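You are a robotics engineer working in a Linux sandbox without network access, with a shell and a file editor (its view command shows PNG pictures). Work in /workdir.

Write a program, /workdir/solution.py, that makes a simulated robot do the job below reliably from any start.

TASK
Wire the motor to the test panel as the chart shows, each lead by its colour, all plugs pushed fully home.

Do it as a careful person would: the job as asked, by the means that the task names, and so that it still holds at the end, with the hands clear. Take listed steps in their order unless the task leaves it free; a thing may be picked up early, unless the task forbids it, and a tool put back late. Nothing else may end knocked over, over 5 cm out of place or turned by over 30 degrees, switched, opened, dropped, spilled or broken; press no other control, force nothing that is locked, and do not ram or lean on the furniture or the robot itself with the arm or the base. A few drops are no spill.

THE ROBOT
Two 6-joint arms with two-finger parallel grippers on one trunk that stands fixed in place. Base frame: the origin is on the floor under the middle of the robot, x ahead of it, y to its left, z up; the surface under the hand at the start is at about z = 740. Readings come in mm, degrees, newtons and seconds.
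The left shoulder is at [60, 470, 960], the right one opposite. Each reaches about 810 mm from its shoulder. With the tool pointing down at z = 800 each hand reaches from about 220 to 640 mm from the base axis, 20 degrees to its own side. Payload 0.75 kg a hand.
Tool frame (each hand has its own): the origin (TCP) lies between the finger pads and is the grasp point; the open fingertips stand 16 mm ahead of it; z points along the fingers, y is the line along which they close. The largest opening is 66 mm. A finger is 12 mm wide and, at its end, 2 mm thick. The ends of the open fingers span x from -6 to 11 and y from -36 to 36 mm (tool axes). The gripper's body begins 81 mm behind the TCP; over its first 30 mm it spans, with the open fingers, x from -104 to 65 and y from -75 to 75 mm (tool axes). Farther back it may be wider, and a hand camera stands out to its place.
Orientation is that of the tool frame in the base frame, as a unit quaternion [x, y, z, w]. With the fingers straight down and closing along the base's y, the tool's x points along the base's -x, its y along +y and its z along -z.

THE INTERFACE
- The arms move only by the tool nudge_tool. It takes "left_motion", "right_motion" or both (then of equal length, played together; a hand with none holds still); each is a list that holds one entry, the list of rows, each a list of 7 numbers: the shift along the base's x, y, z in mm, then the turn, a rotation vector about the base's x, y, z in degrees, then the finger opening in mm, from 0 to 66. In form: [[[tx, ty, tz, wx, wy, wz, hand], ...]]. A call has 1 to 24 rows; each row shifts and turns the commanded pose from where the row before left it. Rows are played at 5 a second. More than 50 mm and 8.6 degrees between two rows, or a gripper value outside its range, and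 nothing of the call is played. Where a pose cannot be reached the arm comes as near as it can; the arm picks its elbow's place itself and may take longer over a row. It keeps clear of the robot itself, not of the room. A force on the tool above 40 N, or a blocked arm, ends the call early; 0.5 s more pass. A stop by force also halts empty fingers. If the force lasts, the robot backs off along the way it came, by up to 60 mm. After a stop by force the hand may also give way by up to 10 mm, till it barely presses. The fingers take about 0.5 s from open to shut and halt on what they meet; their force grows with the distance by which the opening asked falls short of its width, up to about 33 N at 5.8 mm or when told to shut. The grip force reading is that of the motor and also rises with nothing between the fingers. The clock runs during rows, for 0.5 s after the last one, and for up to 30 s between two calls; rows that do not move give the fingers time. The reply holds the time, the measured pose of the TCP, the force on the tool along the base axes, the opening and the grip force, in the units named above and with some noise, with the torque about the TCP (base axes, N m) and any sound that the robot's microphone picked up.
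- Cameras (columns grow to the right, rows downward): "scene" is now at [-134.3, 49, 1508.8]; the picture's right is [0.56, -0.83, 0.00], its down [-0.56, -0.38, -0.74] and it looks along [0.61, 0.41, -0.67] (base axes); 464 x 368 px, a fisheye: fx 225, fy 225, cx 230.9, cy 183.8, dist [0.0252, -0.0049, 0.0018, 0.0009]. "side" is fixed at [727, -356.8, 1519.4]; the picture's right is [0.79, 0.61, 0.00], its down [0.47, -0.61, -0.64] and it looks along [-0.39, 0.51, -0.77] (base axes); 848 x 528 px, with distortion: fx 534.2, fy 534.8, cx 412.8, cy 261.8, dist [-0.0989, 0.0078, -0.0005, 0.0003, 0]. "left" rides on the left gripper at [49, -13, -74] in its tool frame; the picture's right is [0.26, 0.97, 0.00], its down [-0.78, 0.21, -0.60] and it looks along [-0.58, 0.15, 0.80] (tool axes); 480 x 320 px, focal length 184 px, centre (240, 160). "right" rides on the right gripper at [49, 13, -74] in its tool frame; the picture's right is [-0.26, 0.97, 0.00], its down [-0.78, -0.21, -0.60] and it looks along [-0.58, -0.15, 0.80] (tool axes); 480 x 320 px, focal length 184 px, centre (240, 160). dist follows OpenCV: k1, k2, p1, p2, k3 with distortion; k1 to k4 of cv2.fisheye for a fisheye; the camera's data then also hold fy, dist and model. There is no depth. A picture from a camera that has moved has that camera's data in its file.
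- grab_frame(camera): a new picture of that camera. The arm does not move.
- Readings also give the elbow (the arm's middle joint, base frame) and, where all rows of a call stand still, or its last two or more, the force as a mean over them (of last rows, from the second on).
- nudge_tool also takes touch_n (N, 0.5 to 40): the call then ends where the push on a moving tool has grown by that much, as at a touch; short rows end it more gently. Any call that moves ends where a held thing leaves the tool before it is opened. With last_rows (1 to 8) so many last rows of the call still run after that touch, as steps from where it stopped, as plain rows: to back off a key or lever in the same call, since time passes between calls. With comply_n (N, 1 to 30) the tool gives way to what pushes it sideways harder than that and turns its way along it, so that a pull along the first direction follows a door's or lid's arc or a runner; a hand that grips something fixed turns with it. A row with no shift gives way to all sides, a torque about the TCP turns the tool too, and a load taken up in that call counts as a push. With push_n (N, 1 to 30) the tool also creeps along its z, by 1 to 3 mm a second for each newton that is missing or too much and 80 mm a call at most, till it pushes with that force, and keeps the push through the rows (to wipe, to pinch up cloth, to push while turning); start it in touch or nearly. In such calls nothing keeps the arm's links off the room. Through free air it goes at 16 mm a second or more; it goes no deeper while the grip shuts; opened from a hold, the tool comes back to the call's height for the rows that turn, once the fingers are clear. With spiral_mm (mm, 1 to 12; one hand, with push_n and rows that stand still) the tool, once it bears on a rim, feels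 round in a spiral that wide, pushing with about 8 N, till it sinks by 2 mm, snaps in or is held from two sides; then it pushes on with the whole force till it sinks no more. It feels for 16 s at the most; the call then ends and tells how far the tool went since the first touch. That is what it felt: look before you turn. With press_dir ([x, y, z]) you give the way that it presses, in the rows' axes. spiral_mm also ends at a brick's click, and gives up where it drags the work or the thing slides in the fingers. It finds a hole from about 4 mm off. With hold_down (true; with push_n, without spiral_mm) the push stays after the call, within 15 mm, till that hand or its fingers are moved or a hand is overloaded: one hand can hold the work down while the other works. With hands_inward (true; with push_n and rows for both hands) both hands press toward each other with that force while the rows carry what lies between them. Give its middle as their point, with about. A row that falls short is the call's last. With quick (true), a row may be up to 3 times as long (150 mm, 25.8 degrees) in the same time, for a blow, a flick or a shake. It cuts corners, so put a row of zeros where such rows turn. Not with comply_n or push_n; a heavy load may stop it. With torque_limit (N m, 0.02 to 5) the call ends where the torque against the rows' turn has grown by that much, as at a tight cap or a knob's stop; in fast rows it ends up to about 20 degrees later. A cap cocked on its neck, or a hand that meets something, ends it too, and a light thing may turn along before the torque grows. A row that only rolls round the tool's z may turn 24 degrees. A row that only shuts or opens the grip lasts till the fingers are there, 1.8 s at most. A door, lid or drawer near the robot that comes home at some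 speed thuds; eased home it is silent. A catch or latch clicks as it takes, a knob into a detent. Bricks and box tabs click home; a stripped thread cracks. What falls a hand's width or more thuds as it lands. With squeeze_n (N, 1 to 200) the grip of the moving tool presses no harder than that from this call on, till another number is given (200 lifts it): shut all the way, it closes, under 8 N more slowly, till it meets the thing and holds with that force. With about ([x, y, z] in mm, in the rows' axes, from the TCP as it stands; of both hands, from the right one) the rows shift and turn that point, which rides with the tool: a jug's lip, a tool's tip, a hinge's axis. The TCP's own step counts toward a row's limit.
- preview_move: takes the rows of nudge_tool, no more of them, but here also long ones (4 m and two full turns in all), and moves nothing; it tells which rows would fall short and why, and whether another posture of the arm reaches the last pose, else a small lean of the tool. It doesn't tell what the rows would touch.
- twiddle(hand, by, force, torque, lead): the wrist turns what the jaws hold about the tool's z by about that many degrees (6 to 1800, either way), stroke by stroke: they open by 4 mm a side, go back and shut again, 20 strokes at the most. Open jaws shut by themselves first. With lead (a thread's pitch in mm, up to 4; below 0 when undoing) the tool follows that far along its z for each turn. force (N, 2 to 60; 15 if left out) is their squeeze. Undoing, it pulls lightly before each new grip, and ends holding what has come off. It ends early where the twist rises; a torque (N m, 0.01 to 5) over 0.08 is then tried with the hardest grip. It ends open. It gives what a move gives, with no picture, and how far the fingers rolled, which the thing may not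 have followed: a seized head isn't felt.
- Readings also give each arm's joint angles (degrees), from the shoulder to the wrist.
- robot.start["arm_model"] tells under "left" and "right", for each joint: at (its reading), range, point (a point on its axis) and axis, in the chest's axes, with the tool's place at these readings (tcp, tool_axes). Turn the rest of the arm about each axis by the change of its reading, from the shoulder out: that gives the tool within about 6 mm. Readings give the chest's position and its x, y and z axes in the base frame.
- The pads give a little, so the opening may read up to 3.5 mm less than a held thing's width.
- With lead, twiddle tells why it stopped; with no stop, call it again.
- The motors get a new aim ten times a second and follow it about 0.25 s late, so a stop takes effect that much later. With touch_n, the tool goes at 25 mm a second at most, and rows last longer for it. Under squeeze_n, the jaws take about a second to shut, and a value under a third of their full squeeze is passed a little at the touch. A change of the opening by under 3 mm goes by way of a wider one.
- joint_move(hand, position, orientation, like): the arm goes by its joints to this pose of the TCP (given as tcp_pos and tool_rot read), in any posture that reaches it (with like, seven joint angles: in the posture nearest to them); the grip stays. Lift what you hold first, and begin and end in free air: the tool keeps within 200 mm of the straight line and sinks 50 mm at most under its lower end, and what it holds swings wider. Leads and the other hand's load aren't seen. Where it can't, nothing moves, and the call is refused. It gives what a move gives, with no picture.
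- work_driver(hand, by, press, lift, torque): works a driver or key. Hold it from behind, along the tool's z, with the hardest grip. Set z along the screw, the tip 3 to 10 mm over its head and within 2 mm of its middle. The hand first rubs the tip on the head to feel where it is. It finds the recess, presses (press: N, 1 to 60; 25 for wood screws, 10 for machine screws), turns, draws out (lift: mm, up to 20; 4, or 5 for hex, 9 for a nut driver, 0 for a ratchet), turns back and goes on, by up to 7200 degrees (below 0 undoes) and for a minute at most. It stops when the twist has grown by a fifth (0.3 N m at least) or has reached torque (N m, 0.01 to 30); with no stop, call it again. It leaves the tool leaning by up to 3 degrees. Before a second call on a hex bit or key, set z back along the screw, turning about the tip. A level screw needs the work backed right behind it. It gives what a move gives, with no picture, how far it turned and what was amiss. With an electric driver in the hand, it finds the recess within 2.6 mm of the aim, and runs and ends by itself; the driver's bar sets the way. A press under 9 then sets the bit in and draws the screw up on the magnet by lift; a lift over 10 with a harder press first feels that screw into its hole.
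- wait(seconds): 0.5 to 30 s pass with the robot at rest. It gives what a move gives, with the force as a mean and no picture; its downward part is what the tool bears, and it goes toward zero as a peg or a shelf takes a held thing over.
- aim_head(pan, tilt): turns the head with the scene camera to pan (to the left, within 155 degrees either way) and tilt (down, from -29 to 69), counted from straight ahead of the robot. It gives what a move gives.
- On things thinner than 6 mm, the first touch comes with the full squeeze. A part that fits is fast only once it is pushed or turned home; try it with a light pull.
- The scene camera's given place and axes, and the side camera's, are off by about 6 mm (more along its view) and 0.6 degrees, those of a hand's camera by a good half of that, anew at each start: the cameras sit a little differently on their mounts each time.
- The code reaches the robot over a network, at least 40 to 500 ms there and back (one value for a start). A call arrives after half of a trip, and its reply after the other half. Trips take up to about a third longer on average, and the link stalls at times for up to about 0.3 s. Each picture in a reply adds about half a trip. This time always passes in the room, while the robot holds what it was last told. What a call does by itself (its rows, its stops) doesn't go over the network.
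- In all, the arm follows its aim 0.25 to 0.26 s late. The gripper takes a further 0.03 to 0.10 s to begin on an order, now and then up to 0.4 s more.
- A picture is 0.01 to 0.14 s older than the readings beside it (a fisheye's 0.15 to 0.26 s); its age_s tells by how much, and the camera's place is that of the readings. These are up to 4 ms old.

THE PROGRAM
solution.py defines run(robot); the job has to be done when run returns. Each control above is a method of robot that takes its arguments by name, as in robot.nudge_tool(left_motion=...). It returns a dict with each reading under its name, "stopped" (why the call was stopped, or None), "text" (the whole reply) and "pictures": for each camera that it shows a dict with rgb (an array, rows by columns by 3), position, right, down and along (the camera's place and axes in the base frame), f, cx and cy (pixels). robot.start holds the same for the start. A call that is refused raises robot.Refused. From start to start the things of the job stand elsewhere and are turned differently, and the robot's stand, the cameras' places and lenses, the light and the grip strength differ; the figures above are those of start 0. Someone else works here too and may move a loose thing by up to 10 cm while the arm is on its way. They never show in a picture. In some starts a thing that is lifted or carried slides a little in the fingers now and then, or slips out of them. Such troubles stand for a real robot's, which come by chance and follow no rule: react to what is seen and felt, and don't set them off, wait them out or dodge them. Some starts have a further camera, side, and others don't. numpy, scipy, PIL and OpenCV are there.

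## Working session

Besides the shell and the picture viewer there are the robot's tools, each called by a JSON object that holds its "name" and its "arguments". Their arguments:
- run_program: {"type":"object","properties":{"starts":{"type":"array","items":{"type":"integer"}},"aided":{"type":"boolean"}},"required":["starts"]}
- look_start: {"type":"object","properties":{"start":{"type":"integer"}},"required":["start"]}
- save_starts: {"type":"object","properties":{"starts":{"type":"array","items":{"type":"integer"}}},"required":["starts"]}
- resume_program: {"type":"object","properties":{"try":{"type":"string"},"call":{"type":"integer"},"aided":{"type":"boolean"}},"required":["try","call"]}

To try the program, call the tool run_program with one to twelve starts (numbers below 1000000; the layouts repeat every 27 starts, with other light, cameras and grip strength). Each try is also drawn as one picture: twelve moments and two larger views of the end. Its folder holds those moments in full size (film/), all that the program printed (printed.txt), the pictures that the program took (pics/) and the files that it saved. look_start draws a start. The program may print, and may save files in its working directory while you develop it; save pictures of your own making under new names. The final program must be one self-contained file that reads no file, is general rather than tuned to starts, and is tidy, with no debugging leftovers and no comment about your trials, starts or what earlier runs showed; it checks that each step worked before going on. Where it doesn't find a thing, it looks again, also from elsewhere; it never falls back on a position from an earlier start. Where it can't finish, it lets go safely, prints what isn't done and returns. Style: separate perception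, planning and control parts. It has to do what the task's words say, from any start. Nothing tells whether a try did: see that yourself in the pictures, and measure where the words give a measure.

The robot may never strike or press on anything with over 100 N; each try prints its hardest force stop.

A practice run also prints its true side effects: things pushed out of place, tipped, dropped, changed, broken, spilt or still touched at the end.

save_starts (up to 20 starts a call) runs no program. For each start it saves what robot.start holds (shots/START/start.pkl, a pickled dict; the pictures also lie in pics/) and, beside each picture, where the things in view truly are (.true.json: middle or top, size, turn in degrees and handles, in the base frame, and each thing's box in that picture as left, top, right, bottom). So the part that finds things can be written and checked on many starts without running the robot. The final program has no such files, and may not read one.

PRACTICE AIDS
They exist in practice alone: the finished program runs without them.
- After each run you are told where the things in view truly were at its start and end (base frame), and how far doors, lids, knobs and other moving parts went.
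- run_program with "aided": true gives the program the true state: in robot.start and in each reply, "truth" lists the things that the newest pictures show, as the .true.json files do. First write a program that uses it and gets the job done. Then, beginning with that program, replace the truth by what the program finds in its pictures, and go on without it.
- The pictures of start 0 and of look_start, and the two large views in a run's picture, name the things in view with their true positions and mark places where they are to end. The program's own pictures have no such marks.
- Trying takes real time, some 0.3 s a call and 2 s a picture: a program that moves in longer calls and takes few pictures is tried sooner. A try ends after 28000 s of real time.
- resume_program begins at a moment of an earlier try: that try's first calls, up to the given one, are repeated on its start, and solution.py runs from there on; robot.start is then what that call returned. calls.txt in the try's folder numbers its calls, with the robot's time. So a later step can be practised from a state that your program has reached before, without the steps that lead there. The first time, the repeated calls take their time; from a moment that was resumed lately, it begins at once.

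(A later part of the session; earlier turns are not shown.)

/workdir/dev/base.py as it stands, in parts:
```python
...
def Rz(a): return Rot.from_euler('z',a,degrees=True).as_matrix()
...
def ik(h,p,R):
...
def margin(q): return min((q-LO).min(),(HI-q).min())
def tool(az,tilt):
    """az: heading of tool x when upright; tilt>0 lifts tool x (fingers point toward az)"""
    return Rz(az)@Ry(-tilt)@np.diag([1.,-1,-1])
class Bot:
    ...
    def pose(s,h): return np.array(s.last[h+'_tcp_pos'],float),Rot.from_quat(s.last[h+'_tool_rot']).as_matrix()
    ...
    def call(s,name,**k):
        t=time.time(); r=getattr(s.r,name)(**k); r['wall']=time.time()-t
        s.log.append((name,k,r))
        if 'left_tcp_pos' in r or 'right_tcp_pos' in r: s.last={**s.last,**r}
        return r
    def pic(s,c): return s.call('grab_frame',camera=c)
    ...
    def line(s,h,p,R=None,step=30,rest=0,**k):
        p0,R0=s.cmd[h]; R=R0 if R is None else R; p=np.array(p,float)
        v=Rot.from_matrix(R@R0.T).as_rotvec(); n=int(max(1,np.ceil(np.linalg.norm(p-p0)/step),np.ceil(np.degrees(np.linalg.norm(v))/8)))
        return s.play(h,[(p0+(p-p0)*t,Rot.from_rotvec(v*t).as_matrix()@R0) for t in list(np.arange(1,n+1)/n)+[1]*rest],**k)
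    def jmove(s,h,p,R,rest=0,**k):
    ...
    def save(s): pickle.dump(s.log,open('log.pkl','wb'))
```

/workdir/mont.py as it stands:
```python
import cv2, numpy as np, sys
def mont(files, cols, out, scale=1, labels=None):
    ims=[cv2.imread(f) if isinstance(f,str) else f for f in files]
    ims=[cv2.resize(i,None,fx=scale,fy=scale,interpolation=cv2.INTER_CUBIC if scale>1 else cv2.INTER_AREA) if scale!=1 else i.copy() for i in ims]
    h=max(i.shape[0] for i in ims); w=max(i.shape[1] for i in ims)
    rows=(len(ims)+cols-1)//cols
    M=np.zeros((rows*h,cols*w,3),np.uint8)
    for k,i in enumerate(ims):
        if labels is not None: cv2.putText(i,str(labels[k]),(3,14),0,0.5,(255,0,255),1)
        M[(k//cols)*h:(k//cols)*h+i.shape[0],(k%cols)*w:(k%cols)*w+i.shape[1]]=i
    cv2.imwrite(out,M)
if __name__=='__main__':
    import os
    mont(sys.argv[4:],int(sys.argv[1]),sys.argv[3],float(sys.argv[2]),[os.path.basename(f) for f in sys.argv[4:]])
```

```bash
cd /workdir; ls runs/003_start0 runs/003_start0/pics; head -c 12000 runs/003_start0/printed.txt; python3 mont.py 3 1.3 tmp/a.png runs/003_start0/pics/0*_{left,right}.png
```

```text
runs/003_start0:
calls.txt
film
film.png
log.pkl
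pics
printed.txt
solution.py

runs/003_start0/pics:
000_left.json
000_left.png
000_right.json
000_right.png
000_scene.json
000_scene.png
000_side.json
000_side.png
002_left.json
002_left.png
004_right.json
004_right.png
008_left.json
008_left.png
010_left.json
010_left.png
013_left.json
013_left.png
015_right.json
015_right.png
017_right.json
017_right.png
020_right.json
020_right.png
021_side.json
021_side.png
(array([ 348.63319283,  230.7695838 , 1041.47271747]), array([[-0.99993866,  0.00344976, -0.01052507],
       [ 0.00338206,  0.99997352,  0.00644347],
       [ 0.01054702,  0.00640747, -0.99992385]])) (array([ 348.2,  231.3, 1041.7]), array([[-0.999948  ,  0.00202993, -0.00999365],
       [ 0.00196993,  0.99998   ,  0.00600979],
       [ 0.01000565,  0.00598979, -0.999932  ]])) [array([39.57996668,  3.24326762, 89.55338439,  0.09950819, 87.86408066,
       39.4610931 ]), array([  39.57996668,    3.24326762,   89.55338439, -179.90049181,
        -87.86408066, -140.5389069 ])]
(array([ 339.24359601, -101.53779787,  976.27809602]), array([[-0.99996907, -0.00154861, -0.00771066],
       [-0.00149237,  0.99997229, -0.0072938 ],
       [ 0.00772174, -0.00728206, -0.99994367]])) (array([ 338.6, -102.2,  976.5]), array([[-0.99998   , -0.00202395, -0.00599184],
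       [-0.00197595,  0.999966  , -0.00800579],
       [ 0.00600784, -0.00799379, -0.99995   ]])) [array([ 5.28583375e+01,  2.15863888e+01,  7.61903423e+01, -3.31668514e-03,
        8.27962122e+01,  5.27441783e+01]), array([  52.85833746,   21.58638883,   76.19034231,  179.99668331,
        -82.79621216, -127.2558217 ])]
1 left t 2.1 wall 1.4 p [381.9 399.2 905.3] err [ 1.9 -0.8  5.3] [-0.2 -1.   0.1] F [1.5, 0.0, 2.5] w 66.0 0.1 q [ 9.2 23.4 94.5  5.4 95.7  8.1]  []
clock: 2.1
left_tcp_pos: [381.9, 399.2, 905.3]
left_tool_rot: [0.0, 0.956, -0.002, -0.292]
left_force: [1.5, 0.0, 2.5]
left_wrist_torque: [0.03, -0.21, 0.01]
left_width: 66.0
left_grasp_force: 0.1
left_joint angles: [9.2, 23.4, 0.0, 94.5, 5.4, 95.7, 8.1]
left_elbow: [231.9, 442.1, 1212.2]
right_tcp_pos: [338.7, -102.0, 976.3]
right_tool_rot: [-0.001, 1.0, -0.004, -0.003]
right_force: [3.7, 3.4, 1.6]
right_wrist_torque: [-0.14, 0.12, -0.02]
right_width: 66.0
right_grasp_force: 0.1
right_joint angles: [52.8, 21.8, 0.0, 76.0, 0.1, 82.8, 52.7]
right_elbow: [161.0, -337.0, 1216.9]
left joints allow a turn about the tool's z of: [180.0, -160.0]
chest position: [0.1, -0.0, 960.2]
chest axes: [[1.0, 0.0, 0.0], [0.0, 1.0, 0.0], [0.0, 0.0, 1.0]]
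head pan, tilt: [34.0, 42.4]
dict_keys(['stopped', 'text', 'clock', 'left_tcp_pos', 'left_tool_rot', 'left_force', 'left_wrist_torque', 'left_width', 'left_grasp_force', 'left_joint angles', 'left_elbow', 'right_tcp_pos', 'right_tool_rot', 'right_force', 'right_wrist_torque', 'right_width', 'right_grasp_force', 'right_joint angles', 'right_elbow', "left joints allow a turn about the tool's z of", 'chest position', 'chest axes', 'head pan, tilt', 'truth', 'pictures', 'wall'])
taken 0.7692673206329346 dict_keys(['stopped', 'text', 'taken', 'truth', 'pictures', 'wall'])
3 right t 4.0 wall 1.0 p [ 377.3 -150.7  904.2] err [-2.7 -0.7  4.2] [ 0.2 -0.4 -0.4] F [-11.0, -7.7, -1.3] w 66.0 0.0 q [ 36.4  41.9  62.6  20.7 103.4  36.6]  []
clock: 5.5
left_tcp_pos: [380.3, 399.7, 904.4]
left_tool_rot: [-0.001, 0.956, -0.003, -0.295]
left_force: [-1.8, -0.4, 1.7]
left_wrist_torque: [0.07, -0.16, -0.01]
left_width: 66.0
left_grasp_force: 0.1
left_joint angles: [9.1, 23.5, 0.0, 94.7, 5.4, 95.7, 8.0]
left_elbow: [232.2, 442.1, 1211.1]
right_tcp_pos: [377.6, -150.2, 904.3]
right_tool_rot: [0.003, 0.954, 0.004, -0.299]
right_force: [-10.5, -6.8, -0.1]
right_wrist_torque: [0.05, -0.22, -0.1]
right_width: 66.0
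right_grasp_force: 0.0
right_joint angles: [36.4, 42.1, 0.0, 62.3, 20.9, 103.6, 36.5]
right_elbow: [257.0, -324.9, 1142.8]
chest position: [0.1, -0.0, 960.2]
chest axes: [[1.0, 0.0, 0.0], [0.0, 1.0, 0.0], [0.0, 0.0, 1.0]]
head pan, tilt: [4.9, 52.0] 0.8967504501342773 []
6 left t 7.1 wall 2.2 p [436.2 419.  854.2] err [-3.8 -1.  -5.8] [-0.3  1.5 -0.1] F [7.9, -0.9, -2.3] w 66.0 0.1 q [  7.4  16.5 109.7   0.7  55.3   6.8]  []
8 left t 8.8 wall 1.5 p [436.1 263.4 863.3] err [-3.9  3.4  3.3] [-0.3 -0.   0.1] F [-6.3, 4.0, -1.1] w 0.0 25.2 q [28.6 22.4 98.   0.5 59.4 28.5]  []
10 left t 11.9 wall 2.0 p [437.7 259.6 852.1] err [-2.3 -0.4 -7.9] [ 0.2  0.8 -0.7] F [4.4, -3.8, -4.0] w 12.0 0.1 q [ 44.1  17.7 131.8  69.6 -36.6 -36.3]  []
12 right t 13.7 wall 1.0 p [ 436.  -132.8  846.3] err [ -4.   -2.8 -13.7] [-1.   1.7  0. ] F [10.3, 8.9, -1.9] w 66.0 0.0 q [41.7 38.5 73.4  0.5 70.1 41.4]  []
14 right t 15.4 wall 1.1 p [427.4  35.2 860.3] err [-2.6 -4.8  0.3] [-0.   0.8  0. ] F [-8.3, -12.8, 0.0] w 30.0 0.0 q [ 57.6  52.7  46.1 -12.5  66.2  41.2]  []
16 right t 17.9 wall 2.5 p [ 429.5 -133.   850.2] err [-0.5 -3.  -9.8] [-1.4  0.6  0.2] F [3.5, 7.8, -4.4] w 12.0 0.1 q [ 58.6  29.5 109.1 -83.8  44.7 124.2]  []
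19 right t 18.9 wall 0.6 p [ 428.8 -133.5  850.2] err [-2.2 -3.5 -9.8] [-1.4  0.6  0.5] F [4.3, 7.6, -5.1] w 12.0 0.0 q [ 58.6  29.3 109.5 -84.2  44.5 124.3]  []
20 right t 19.7 wall 0.6 p [ 428.9 -132.7  850.4] err [-3.1 -2.7 -9.6] [-1.5  0.6  0.7] F [3.1, 5.5, -3.6] w 12.0 0.1 q [ 58.6  29.3 109.5 -84.4  44.3 124.3]  []
21 right t 20.4 wall 0.7 p [ 429.7 -133.3  850.5] err [-3.3 -3.3 -9.5] [-1.4  0.6  0.8] F [2.0, 4.3, -3.8] w 12.0 0.0 q [ 58.4  29.3 109.5 -84.5  44.2 124.3]  []
22 right t 21.2 wall 0.6 p [ 430.  -133.5  850.6] err [-4.  -3.5 -9.4] [-1.4  0.7  0.7] F [0.4, 3.0, -2.8] w 12.0 0.0 q [ 58.4  29.2 109.5 -84.5  44.2 124.3]  []
23 right t 22.0 wall 0.8 p [ 430.1 -133.4  850.8] err [-2.9 -3.4 -9.2] [-1.4  0.7  0.7] F [0.8, 2.3, -3.8] w 12.0 0.1 q [ 58.4  29.2 109.5 -84.5  44.2 124.3]  []
24 right t 22.8 wall 0.6 p [ 430.  -133.3  851. ] err [-2.  -3.3 -9. ] [-1.4  0.7  0.7] F [1.8, 5.6, -3.9] w 12.0 0.1 q [ 58.4  29.2 109.5 -84.5  44.2 124.4]  []
25 right t 23.6 wall 0.8 p [ 429.9 -133.4  851. ] err [-1.1 -3.4 -9. ] [-1.3  0.6  0.7] F [3.7, 6.1, -3.4] w 12.0 0.1 q [ 58.4  29.2 109.5 -84.5  44.2 124.4]  []
26 right t 24.3 wall 1.3 p [ 429.  -132.3  851. ] err [-1.  -2.3 -9. ] [-1.2  0.6  0.9] F [3.7, 4.7, -3.9] w 12.0 0.0 q [ 58.5  29.2 109.6 -84.5  44.2 124.4]  []
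27 right t 25.1 wall 0.6 p [ 428.3 -132.1  851. ] err [-1.7 -3.1 -9. ] [-1.2  0.7  0.9] F [3.0, 2.1, -3.9] w 12.0 0.0 q [ 58.6  29.1 109.6 -84.4  44.2 124.4]  []
28 right t 25.9 wall 0.7 p [ 428.3 -132.   851.2] err [-1.7 -4.  -8.8] [-1.2  0.7  0.9] F [2.3, 2.7, -3.7] w 12.0 0.1 q [ 58.6  29.1 109.6 -84.4  44.2 124.4]  []
29 right t 26.7 wall 0.7 p [ 428.2 -132.1  851.2] err [-1.8 -5.1 -8.8] [-1.2  0.7  0.8] F [1.9, 1.5, -3.9] w 12.0 0.1 q [ 58.6  29.1 109.6 -84.3  44.2 124.4]  []
30 right t 27.4 wall 0.7 p [ 427.5 -131.5  851.2] err [-2.5 -5.5 -8.8] [-1.2  0.7  0.8] F [-0.4, -0.6, -3.1] w 12.0 0.1 q [ 58.7  29.1 109.6 -84.1  44.2 124.3]  []
31 right t 28.3 wall 0.7 p [ 427.5 -131.4  851.5] err [-2.5 -3.4 -8.5] [-1.2  0.7  0.9] F [1.8, 2.6, -3.1] w 12.0 0.0 q [ 58.7  29.1 109.5 -84.1  44.2 124.3]  []
32 right t 29.0 wall 0.7 p [ 427.8 -131.5  851.8] err [-2.2 -1.5 -8.2] [-1.2  0.7  0.8] F [4.3, 6.5, -4.4] w 12.0 0.1 q [ 58.7  29.  109.6 -84.4  44.2 124.4]  []
33 right t 29.8 wall 1.4 p [ 427.9 -132.8  851.2] err [-2.1 -0.8 -8.8] [-1.2  0.6  0.9] F [4.1, 7.6, -4.2] w 12.0 0.0 q [ 58.6  29.  109.9 -84.7  44.2 124.7]  []
34 right t 30.6 wall 0.7 p [ 427.9 -133.2  851.5] err [ -2.1  -1.2 -10.5] [-1.4  0.6  1. ] F [3.3, 6.2, -6.2] w 12.0 0.0 q [ 58.6  28.9 109.9 -84.7  44.2 124.6]  []
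35 right t 31.4 wall 0.7 p [ 427.7 -133.4  853.2] err [ -2.3  -1.4 -10.8] [-1.4  0.6  1. ] F [3.3, 7.3, -4.8] w 12.0 0.0 q [ 58.6  28.7 110.  -84.4  44.2 124.3]  []
36 right t 32.2 wall 0.7 p [ 427.6 -133.5  855.4] err [ -2.4  -1.5 -10.6] [-1.2  0.6  0.9] F [4.4, 5.3, -5.5] w 12.0 0.0 q [ 58.6  28.3 110.  -84.   44.2 123.8]  []
37 right t 33.0 wall 1.0 p [ 427.6 -133.6  855.5] err [-2.4 -1.6 -8.5] [-1.2  0.7  0.8] F [3.7, 5.9, -4.7] w 12.0 0.1 q [ 58.6  28.3 110.  -84.   44.2 123.9]  []
38 right t 33.8 wall 0.7 p [ 428.2 -133.5  856.3] err [-1.8 -1.5 -5.7] [-1.1  0.5  0.9] F [3.2, 4.8, -2.5] w 12.0 0.0 q [ 58.6  28.2 110.1 -84.4  44.2 124.2]  []
39 right t 34.6 wall 0.8 p [ 428.6 -133.1  856.9] err [-1.4 -1.1 -3.1] [-0.8  0.3  0.9] F [1.5, 4.6, -2.1] w 12.0 0.1 q [ 58.5  28.2 110.1 -84.7  44.2 124.7]  []
40 right t 37.4 wall 2.7 p [ 428.5 -133.4  856.8] err [-1.5 -1.4 -3.2] [-0.8  0.3  0.9] F [1.8, 2.8, -1.6] w 12.0 0.0 q [ 58.5  28.2 110.2 -84.8  44.2 124.7]  []
```

View /workdir/tmp/a.png

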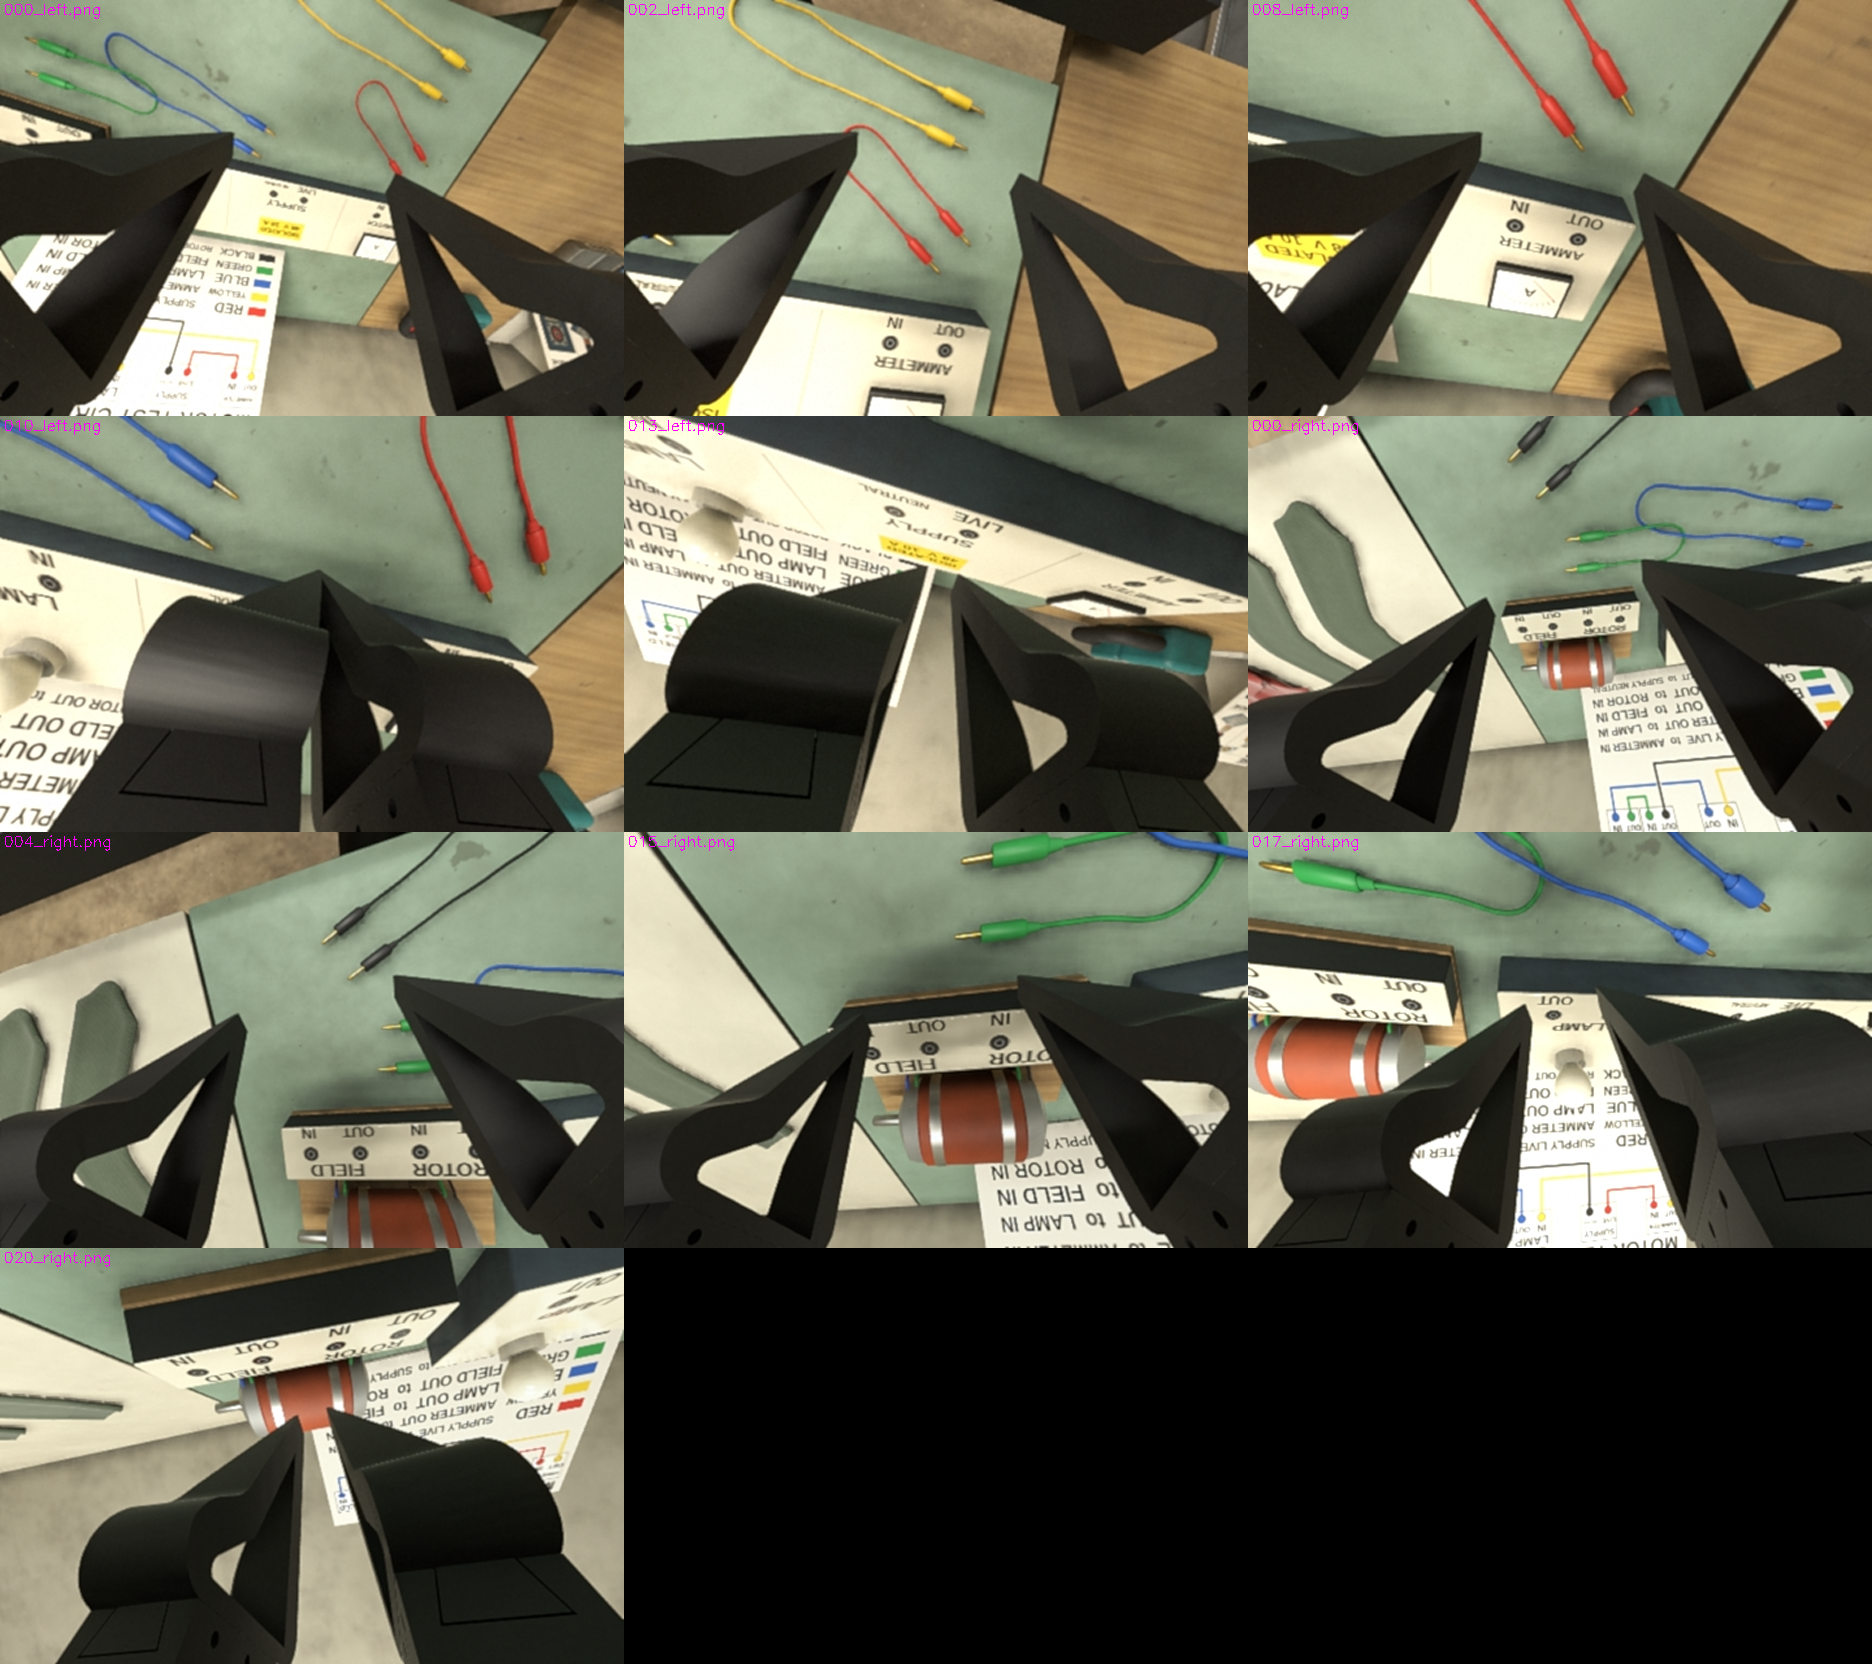

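View /workdir/runs/003_start0/film.png

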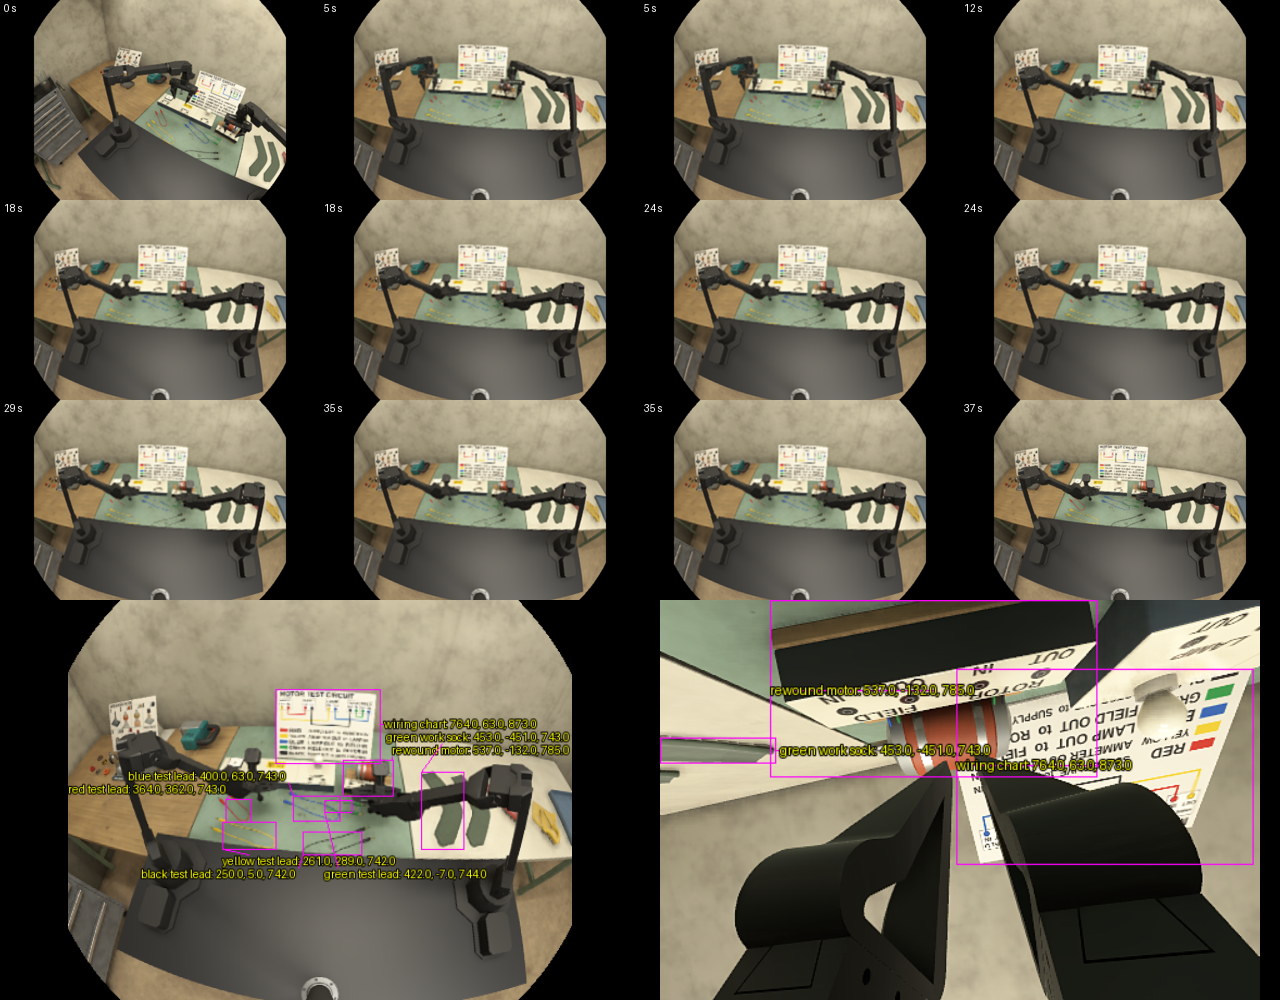

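```bash
cd /workdir; cat > dev/t1.py <<'E'
import pickle,numpy as np,cv2,sys
sys.path.insert(0,'.')
from mont import mont
log=pickle.load(open('runs/003_start0/log.pkl','rb'))
T=log[0][2]['truth']; print(type(T), T if isinstance(T,dict) and 0 else '')
T=T['things'] if isinstance(T,dict) else T
P=np.array([t['centre'] for t in T if 'plug' in t['name']])
names=set()
ims=[]
for n,k,r in log:
    for t in r.get('truth',[]): 
        if t['name'] not in names: names.add(t['name']); print(t)
    for c,p in r['pictures'].items():
        if c in('left','right'):
            R=np.array([p['right'],p['down'],p['along']]); X=(P-p['position'])@R.T
            im=cv2.resize(p['rgb'][...,::-1],None,fx=1.3,fy=1.3)
            for x in X:
                if x[2]>0: cv2.circle(im,tuple(int(v*1.3) for v in x[:2]/x[2]*184+[240,160]),3,(255,0,255),-1)
            ims.append(im)
mont(ims[:9],3,'tmp/a.png')
E
python3 dev/t1.py; python3 - <<'E'
import cv2,sys
sys.path.insert(0,'/workdir')
from mont import mont
a=cv2.imread('/workdir/runs/003_start0/pics/015_right.png')[0:200,170:370]
b=cv2.imread('/workdir/runs/003_start0/pics/020_right.png')[0:200,130:330]
mont([a,b],2,'/workdir/tmp/b.png',4.5)
E
```

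```text
<class 'list'> 
{'name': 'red test lead', 'centre': [364.0, 362.0, 743.0], 'corners': [[421.0, 401.0, 746.0], [385.0, 427.0, 746.0], [321.0, 330.0, 742.0], [346.0, 314.0, 742.0]], 'top_z': 746.0}
{'name': 'red plug', 'centre': [401.0, 448.0, 746.0], 'size': [12.0, 12.0, 56.0], 'yaw': 142.0, 'tilt': 90, 'foot_top_z': [740.0, 752.0]}
{'name': 'yellow test lead', 'centre': [261.0, 289.0, 742.0], 'corners': [[306.0, 391.0, 746.0], [263.0, 401.0, 746.0], [225.0, 202.0, 742.0], [255.0, 195.0, 742.0]], 'top_z': 746.0}
{'name': 'yellow plug', 'centre': [269.0, 426.0, 746.0], 'size': [12.0, 12.0, 56.0], 'yaw': 167.0, 'tilt': 90, 'foot_top_z': [740.0, 752.0]}
{'name': 'blue test lead', 'centre': [400.0, 63.0, 743.0], 'corners': [[452.0, 144.0, 746.0], [412.0, 159.0, 746.0], [356.0, -5.0, 742.0], [388.0, -17.0, 742.0]], 'top_z': 746.0}
{'name': 'blue plug', 'centre': [420.0, 184.0, 746.0], 'size': [12.0, 12.0, 56.0], 'yaw': -19.0, 'tilt': 90, 'foot_top_z': [740.0, 752.0]}
{'name': 'green test lead', 'centre': [422.0, -7.0, 744.0], 'corners': [[443.0, 27.0, 742.0], [414.0, 35.0, 742.0], [394.0, -55.0, 747.0], [434.0, -67.0, 746.0]], 'top_z': 747.0}
{'name': 'green plug', 'centre': [391.0, -81.0, 746.0], 'size': [12.0, 12.0, 56.0], 'yaw': -34.0, 'tilt': 88, 'foot_top_z': [739.0, 754.0]}
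{'name': 'black test lead', 'centre': [250.0, 5.0, 742.0], 'corners': [[312.0, -81.0, 746.0], [228.0, 92.0, 742.0], [201.0, 75.0, 742.0], [272.0, -99.0, 746.0]], 'top_z': 746.0}
{'name': 'black plug', 'centre': [282.0, -123.0, 746.0], 'size': [12.0, 12.0, 56.0], 'yaw': -156.0, 'tilt': 90, 'foot_top_z': [740.0, 752.0]}
{'name': 'rewound motor', 'centre': [537.0, -132.0, 785.0], 'size': [190.0, 140.0, 90.0], 'yaw': -96.0, 'tilt': 0, 'foot_top_z': [740.0, 830.0]}
{'name': 'green work sock', 'centre': [453.0, -451.0, 743.0], 'corners': [[655.0, -447.0, 744.0], [619.0, -376.0, 747.0], [271.0, -394.0, 745.0], [284.0, -455.0, 745.0]], 'top_z': 751.0, 'own_corners': [[269.0, -398.0, 746.0], [450.0, -540.0, 742.0], [655.0, -447.0, 744.0], [619.0, -376.0, 747.0]], 'lies_open': 1.0, 'neck': [426.0, -436.0, 743.0]}
{'name': 'wiring chart', 'centre': [764.0, 63.0, 873.0], 'size': [420.0, 193.0, 265.0], 'yaw': -90.0, 'tilt': 0, 'foot_top_z': [740.0, 1005.0]}
```

View /workdir/tmp/a.png

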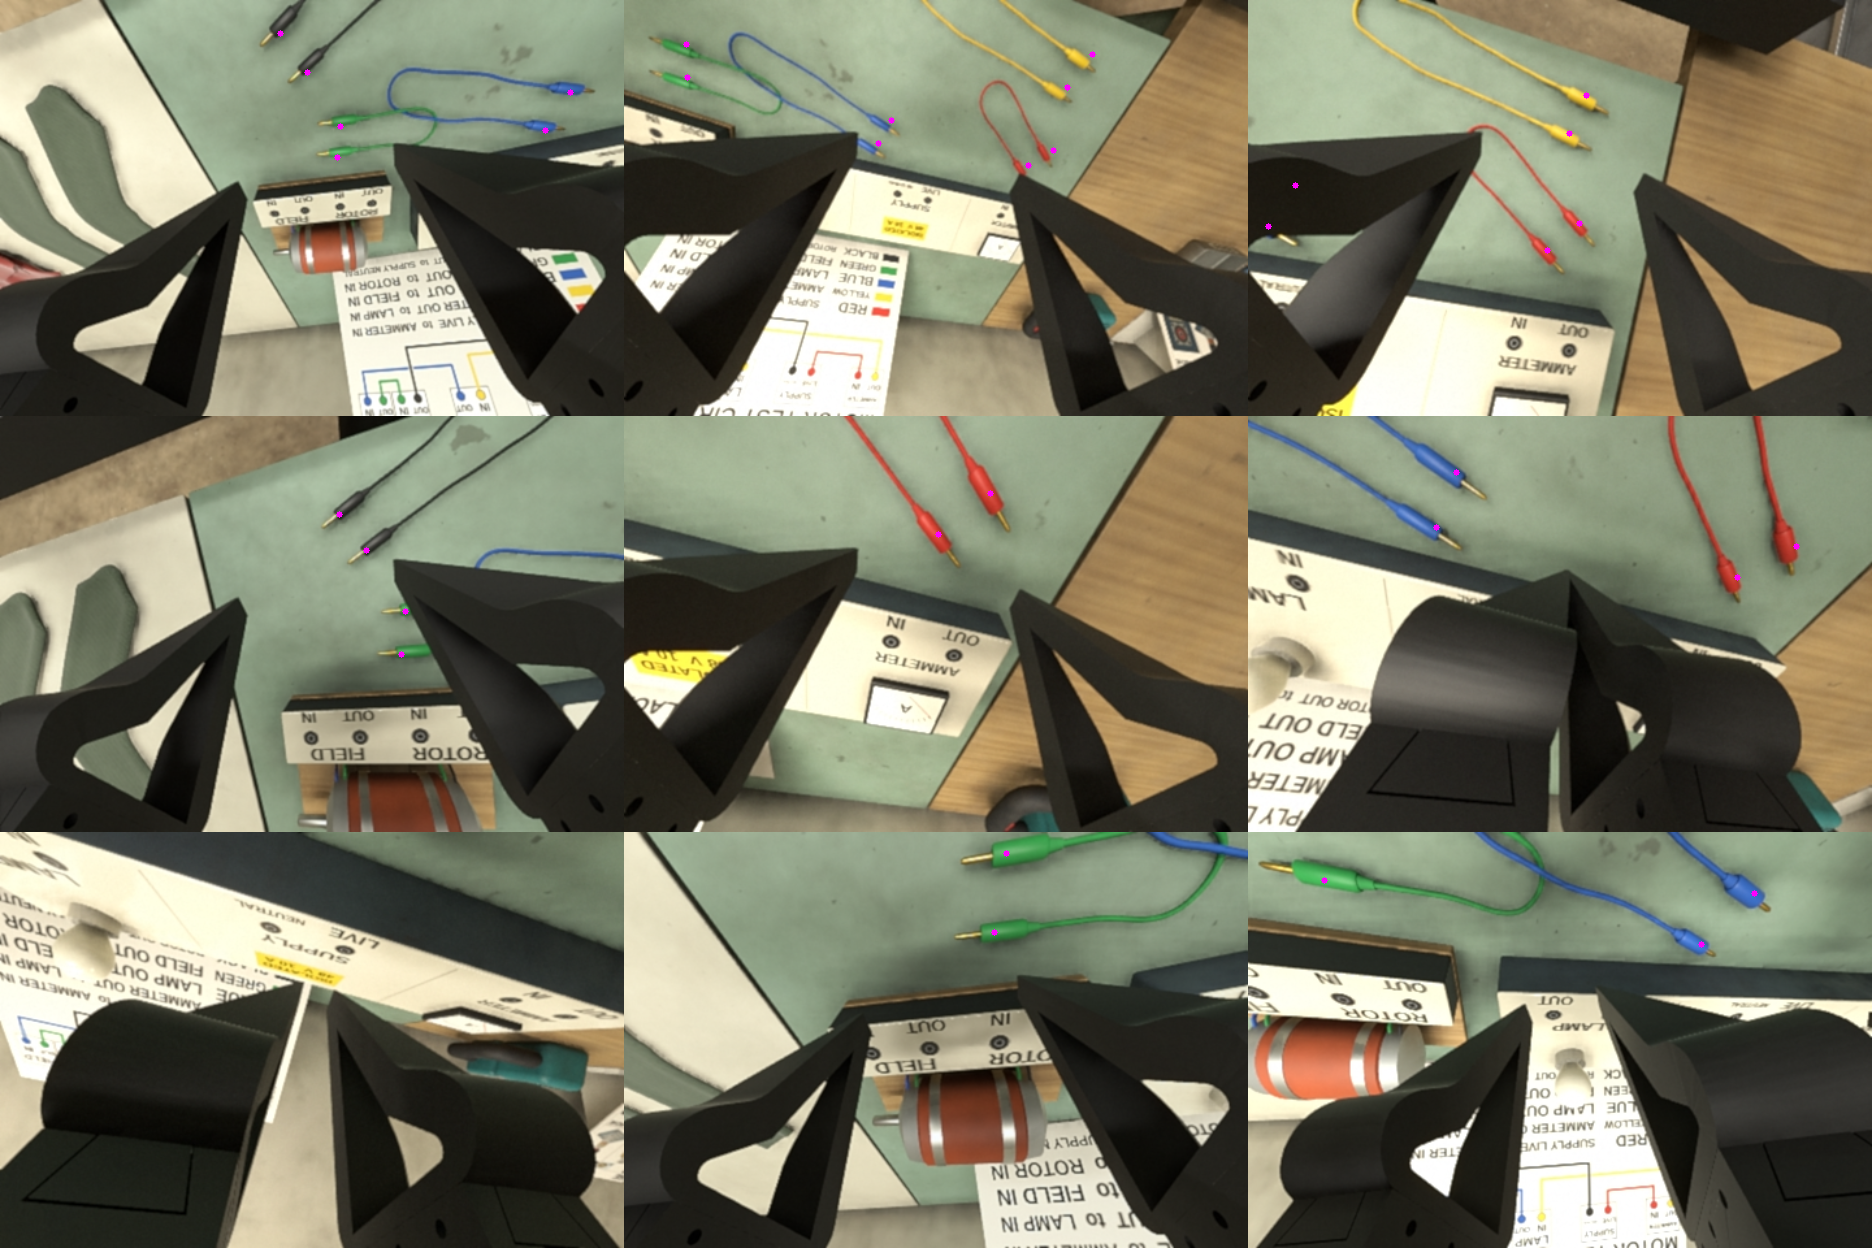

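View /workdir/tmp/b.png

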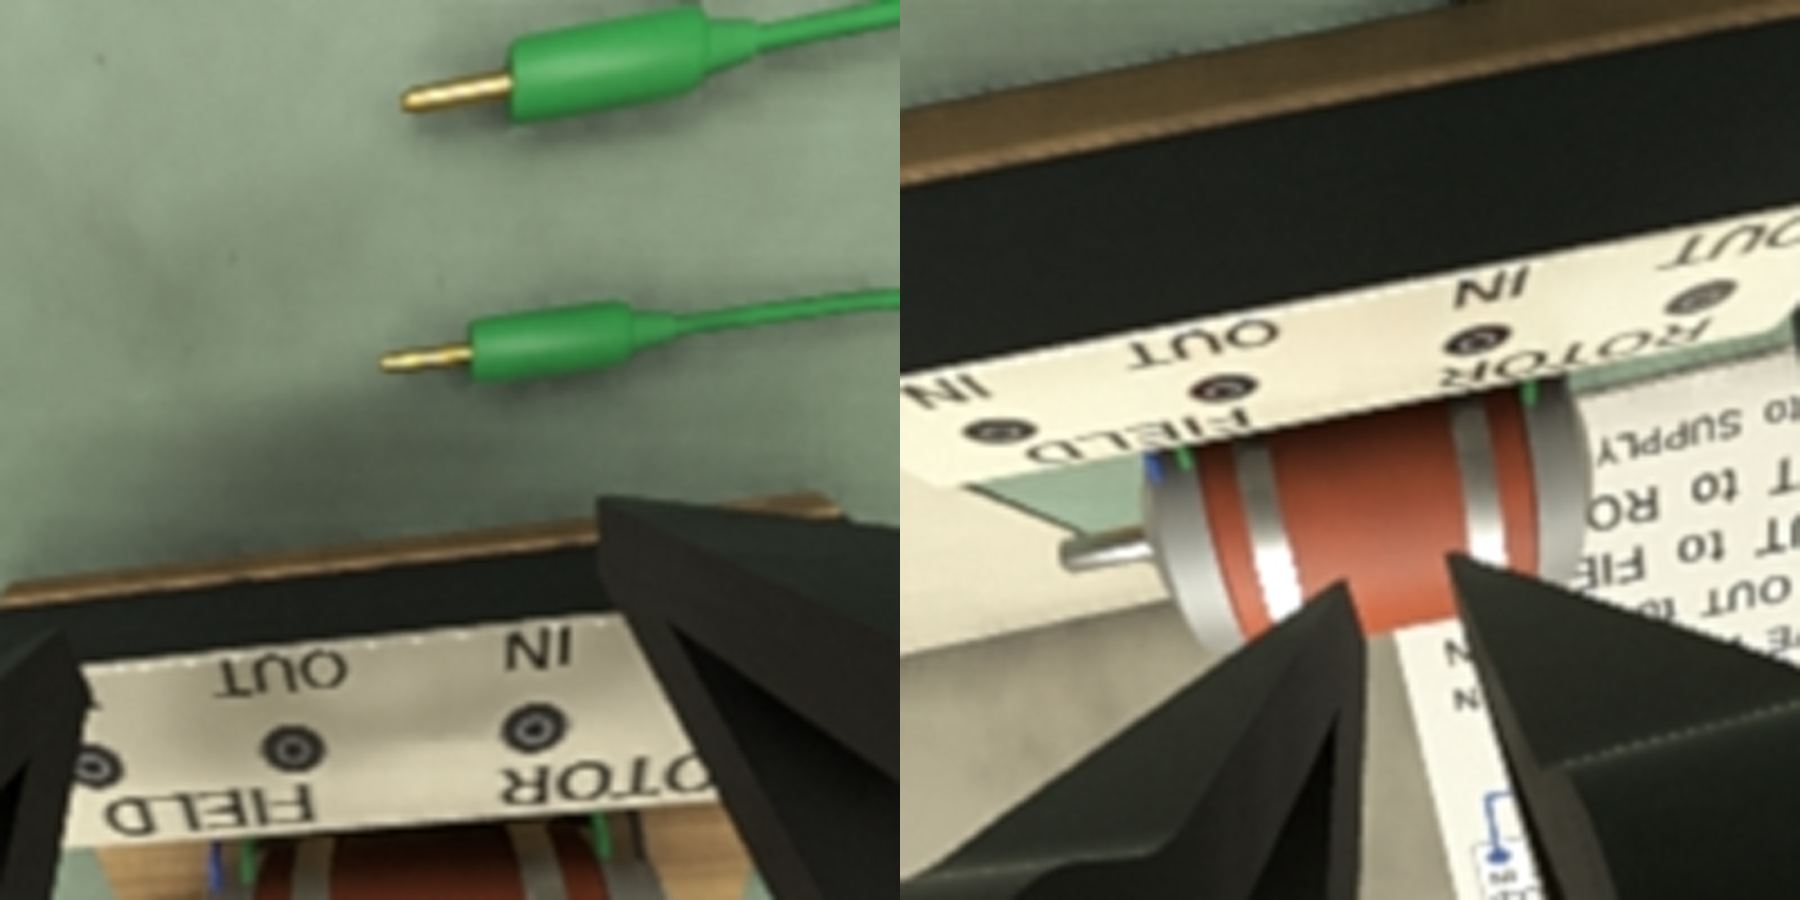

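```bash
cd /workdir; cat > dev/e2.py <<'E'
def run(robot):
    b=Bot(robot)
    try:
        b.call('aim_head',pan=5,tilt=52)
        b.jmove('left',[330,520,1000],tool(180,0))
        b.jmove('right',[330,-420,1000],tool(180,0))
        b.pic('scene')
        for p,az,t in [([560,380,930],180,20),([540,230,930],170,20),([480,100,900],160,20),([500,420,850],180,0),([500,260,850],170,0),([480,100,850],150,-10),([480,260,845],180,-50),([480,430,845],170,-50),([400,300,900],90,35),([330,520,1000],180,0)]:
            b.jmove('left',p,tool(az,t),width=30,rest=1); b.pic('left')
        for p,az,t in [([560,-150,930],180,20),([500,-50,930],200,20),([500,-130,870],190,0),([480,60,860],210,-10),([470,-130,850],200,-50),([470,60,850],200,-50),([420,-100,900],200,0)]:
            b.jmove('right',p,tool(az,t),width=30,rest=1); b.pic('right')
        h='right'
        az=-102; R=tool(az,40); d=Rz(az)[:,0]
        g=np.array([391,-81,746.])-d*5
        G=np.array([0,0,13.])
        b.jmove(h,g-R@G+[0,0,70],R,width=30,rest=1); b.pic(h)
        b.line(h,g-R@G+[0,0,30],rest=1); b.pic(h)
        e=(g-R@G+[0,0,25])-b.pose(h)[0]
        b.line(h,b.cmd[h][0]+e,rest=1); b.pic(h)
        for i in range(12):
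            b.line(h,b.cmd[h][0]-[0,0,3],rest=1)
        b.pic(h); b.pic('side')
        r=b.line(h,b.cmd[h][0],width=0,rest=2); print(r['text']); b.pic(h)
        b.line(h,b.cmd[h][0]+[0,0,40],step=10,rest=1); b.pic(h)
        b.line(h,b.cmd[h][0]+[0,0,60],step=15,rest=1); b.pic(h); b.pic('side')
        b.jmove(h,[470,-110,855],tool(195,-50),rest=1); b.pic(h); b.pic('side')
    finally: b.save()
E
cat dev/base.py dev/e2.py > solution.py
```

```text
(no output)
```

{"name": "run_program", "arguments": {"starts": [0], "aided": true}}

```text
start 0: the program crashed; ended at 9 s after 6 calls; force stops 0; side effects: none; picture: runs/004_start0/film.png
truly, at the start (base frame, mm): red test lead middle [364.0, 362.0, 743.0]; red plug middle [401.0, 448.0, 746.0], turned 142.0 degrees; red plug middle [436.0, 421.0, 746.0], turned -32.0 degrees; yellow test lead middle [261.0, 289.0, 742.0]; yellow plug middle [269.0, 426.0, 746.0], turned 167.0 degrees; yellow plug middle [312.0, 417.0, 746.0], turned -12.0 degrees; blue test lead middle [400.0, 63.0, 743.0]; blue plug middle [420.0, 184.0, 746.0], turned -19.0 degrees; blue plug middle [461.0, 169.0, 746.0], turned -22.0 degrees; green test lead middle [422.0, -7.0, 744.0]; green plug middle [391.0, -81.0, 746.0], turned -34.0 degrees; green plug middle [432.0, -93.0, 746.0], turned -6.0 degrees; black test lead middle [250.0, 5.0, 742.0]; black plug middle [282.0, -123.0, 746.0], turned -156.0 degrees; black plug middle [323.0, -105.0, 746.0], turned -156.0 degrees; rewound motor middle [537.0, -132.0, 785.0], turned -96.0 degrees
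truly, at the end (base frame, mm): red test lead middle [364.0, 362.0, 743.0]; red plug middle [401.0, 448.0, 746.0], turned 142.0 degrees; red plug middle [436.0, 421.0, 746.0], turned -32.0 degrees; yellow test lead middle [261.0, 289.0, 742.0]; yellow plug middle [269.0, 426.0, 746.0], turned 167.0 degrees; yellow plug middle [312.0, 417.0, 746.0], turned -12.0 degrees; blue test lead middle [400.0, 63.0, 743.0]; blue plug middle [420.0, 184.0, 746.0], turned -19.0 degrees; blue plug middle [461.0, 169.0, 746.0], turned -22.0 degrees; green test lead middle [422.0, -7.0, 744.0]; green plug middle [391.0, -81.0, 746.0], turned -34.0 degrees; green plug middle [432.0, -93.0, 746.0], turned -6.0 degrees; black test lead middle [250.0, 5.0, 742.0]; black plug middle [282.0, -123.0, 746.0], turned -156.0 degrees; black plug middle [323.0, -105.0, 746.0], turned -156.0 degrees; green work sock middle [453.0, -451.0, 743.0], its own corners (two of the hem, then the upper outer ends) [[269.0, -398.0, 746.0], [450.0, -540.0, 742.0], [655.0, -447.0, 744.0], [619.0, -376.0, 747.0]], the middle of its top edge [426.0, -436.0, 743.0], 100% lying open
2 left t 3.8 wall 1.7 p [ 331.6  519.1 1001.3] err [ 1.6 -0.9  1.3] [-0.6  0.9 -0.3] F [6.3, 0.7, 1.5] w 66.0 0.1 q [-10.5 -13.7 116.2   0.4  78.6 -10.9]  []
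3 right t 6.4 wall 1.8 p [ 333.  -416.4 1003.7] err [3.  3.6 3.7] [0.5 1.1 0.1] F [6.7, 2.0, 3.3] w 66.0 0.1 q [ 10.6 -13.4 115.4   0.7  79.   10.2]  []
5 left t 9.2 wall 2.4 p [559.5 383.  929.7] err [-0.5  3.  -0.3] [-0.4  0.   0.2] F [-17.3, 3.1, -3.9] w 30.0 0.0 q [  8.6  52.9  32.5   3.7 114.4   9.6]  []
Traceback (most recent call last):
  File "solution.py", line 81, in run
    b.jmove('left',p,tool(az,t),width=30,rest=1); b.pic('left')
    ~~~~~~~^^^^^^^^^^^^^^^^^^^^^^^^^^^^^^^^^^^^^
  File "solution.py", line 65, in jmove
    q1=min([q for q in ik(h,p,R) if margin(q)>2],key=lambda q:np.abs(q-q0).sum())
ValueError: min() iterable argument is empty
```

```bash
cd /workdir; python3 - <<'E'
s=open('dev/e2.py').read()
s=s.replace("[([560,380,930],180,20),([540,230,930],170,20),([480,100,900],160,20),([500,420,850],180,0),([500,260,850],170,0),([480,100,850],150,-10),([480,260,845],180,-50),([480,430,845],170,-50),([400,300,900],90,35),([330,520,1000],180,0)]","PL")
s=s.replace("[([560,-150,930],180,20),([500,-50,930],200,20),([500,-130,870],190,0),([480,60,860],210,-10),([470,-130,850],200,-50),([470,60,850],200,-50),([420,-100,900],200,0)]","PR")
s=s.replace("width=30,rest=1); b.pic('left')","width=66,rest=1); b.pic('left')").replace("width=30,rest=1); b.pic('right')","width=66,rest=1); b.pic('right')")
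s="""PL=[([560,380,930],180,20),([580,230,930],170,0),([530,120,900],160,-5),([520,420,850],180,0),([520,260,850],170,0),([500,100,850],150,-10),([480,260,845],180,-50),([480,430,845],170,-50),([450,300,900],90,35),([480,200,950],80,20),([330,520,1000],180,0)]
PR=[([550,-150,930],180,0),([520,-30,930],200,-10),([500,-130,870],190,0),([480,60,860],210,-30),([470,-130,850],200,-50),([470,60,850],200,-50),([420,-100,900],200,0)]
"""+s
open('dev/e2.py','w').write(s)
exec(open('dev/base.py').read()+s)
for h,P in(('left',PL),('right',PR)):
    for p,az,t in P: print(h,p,[round(margin(q)) for q in ik(h,np.array(p,float),tool(az,t))])
print(ik('right',np.array([391,-81,760.]),tool(-102,40)))
E
```

```text
left [560, 380, 930] [11, -10]
left [580, 230, 930] [17, -5]
left [530, 120, 900] [20, -4]
left [520, 420, 850] [41, -5]
left [520, 260, 850] [33, -5]
left [500, 100, 850] [25, -3]
left [480, 260, 845] [42, 49]
left [480, 430, 845] [4, 40]
left [450, 300, 900] [37, 16]
left [480, 200, 950] [31, 10]
left [330, 520, 1000] [49, -5]
right [550, -150, 930] []
right [520, -30, 930] []
right [500, -130, 870] [23, -5]
right [480, 60, 860] [12, 10]
right [470, -130, 850] [43, 43]
right [470, 60, 850] [18, 18]
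right [420, -100, 900] [34, -5]
[]
```

```bash
cd /workdir; python3 - <<'E'
s=open('dev/e2.py').read()
s=s.replace("([550,-150,930],180,0),([520,-30,930],200,-10)","([540,-150,920],180,-10),([510,-30,920],200,-20)")
s=s.replace("        h='right'\n        az=-102","        b.jmove('right',[330,-420,1000],tool(180,0))\n        h='left'\n        az=53").replace("[391,-81,746.]","[401,448,746.]").replace("[470,-110,855],tool(195,-50)","[470,410,855],tool(170,-50)")
open('dev/e2.py','w').write(s)
exec(open('dev/base.py').read()+s)
for h,P in(('right',PR),):
    for p,az,t in P: print(h,p,[round(margin(q)) for q in ik(h,np.array(p,float),tool(az,t))])
print(ik('left',np.array([401,448,760.]),tool(53,40)))
E
cat dev/base.py dev/e2.py > solution.py
```

```text
right [540, -150, 920] [27, 1]
right [510, -30, 920] [20, 4]
right [500, -130, 870] [23, -5]
right [480, 60, 860] [12, 10]
right [470, -130, 850] [43, 43]
right [470, 60, 850] [18, 18]
right [420, -100, 900] [34, -5]
[array([ 25.28455013,  28.01242585, 132.96516998, -78.65400439,
        39.9368254 , -29.81226114]), array([ 25.28455013,  28.01242585, 132.96516998, 101.34599561,
       -39.9368254 , 150.18773886])]
```

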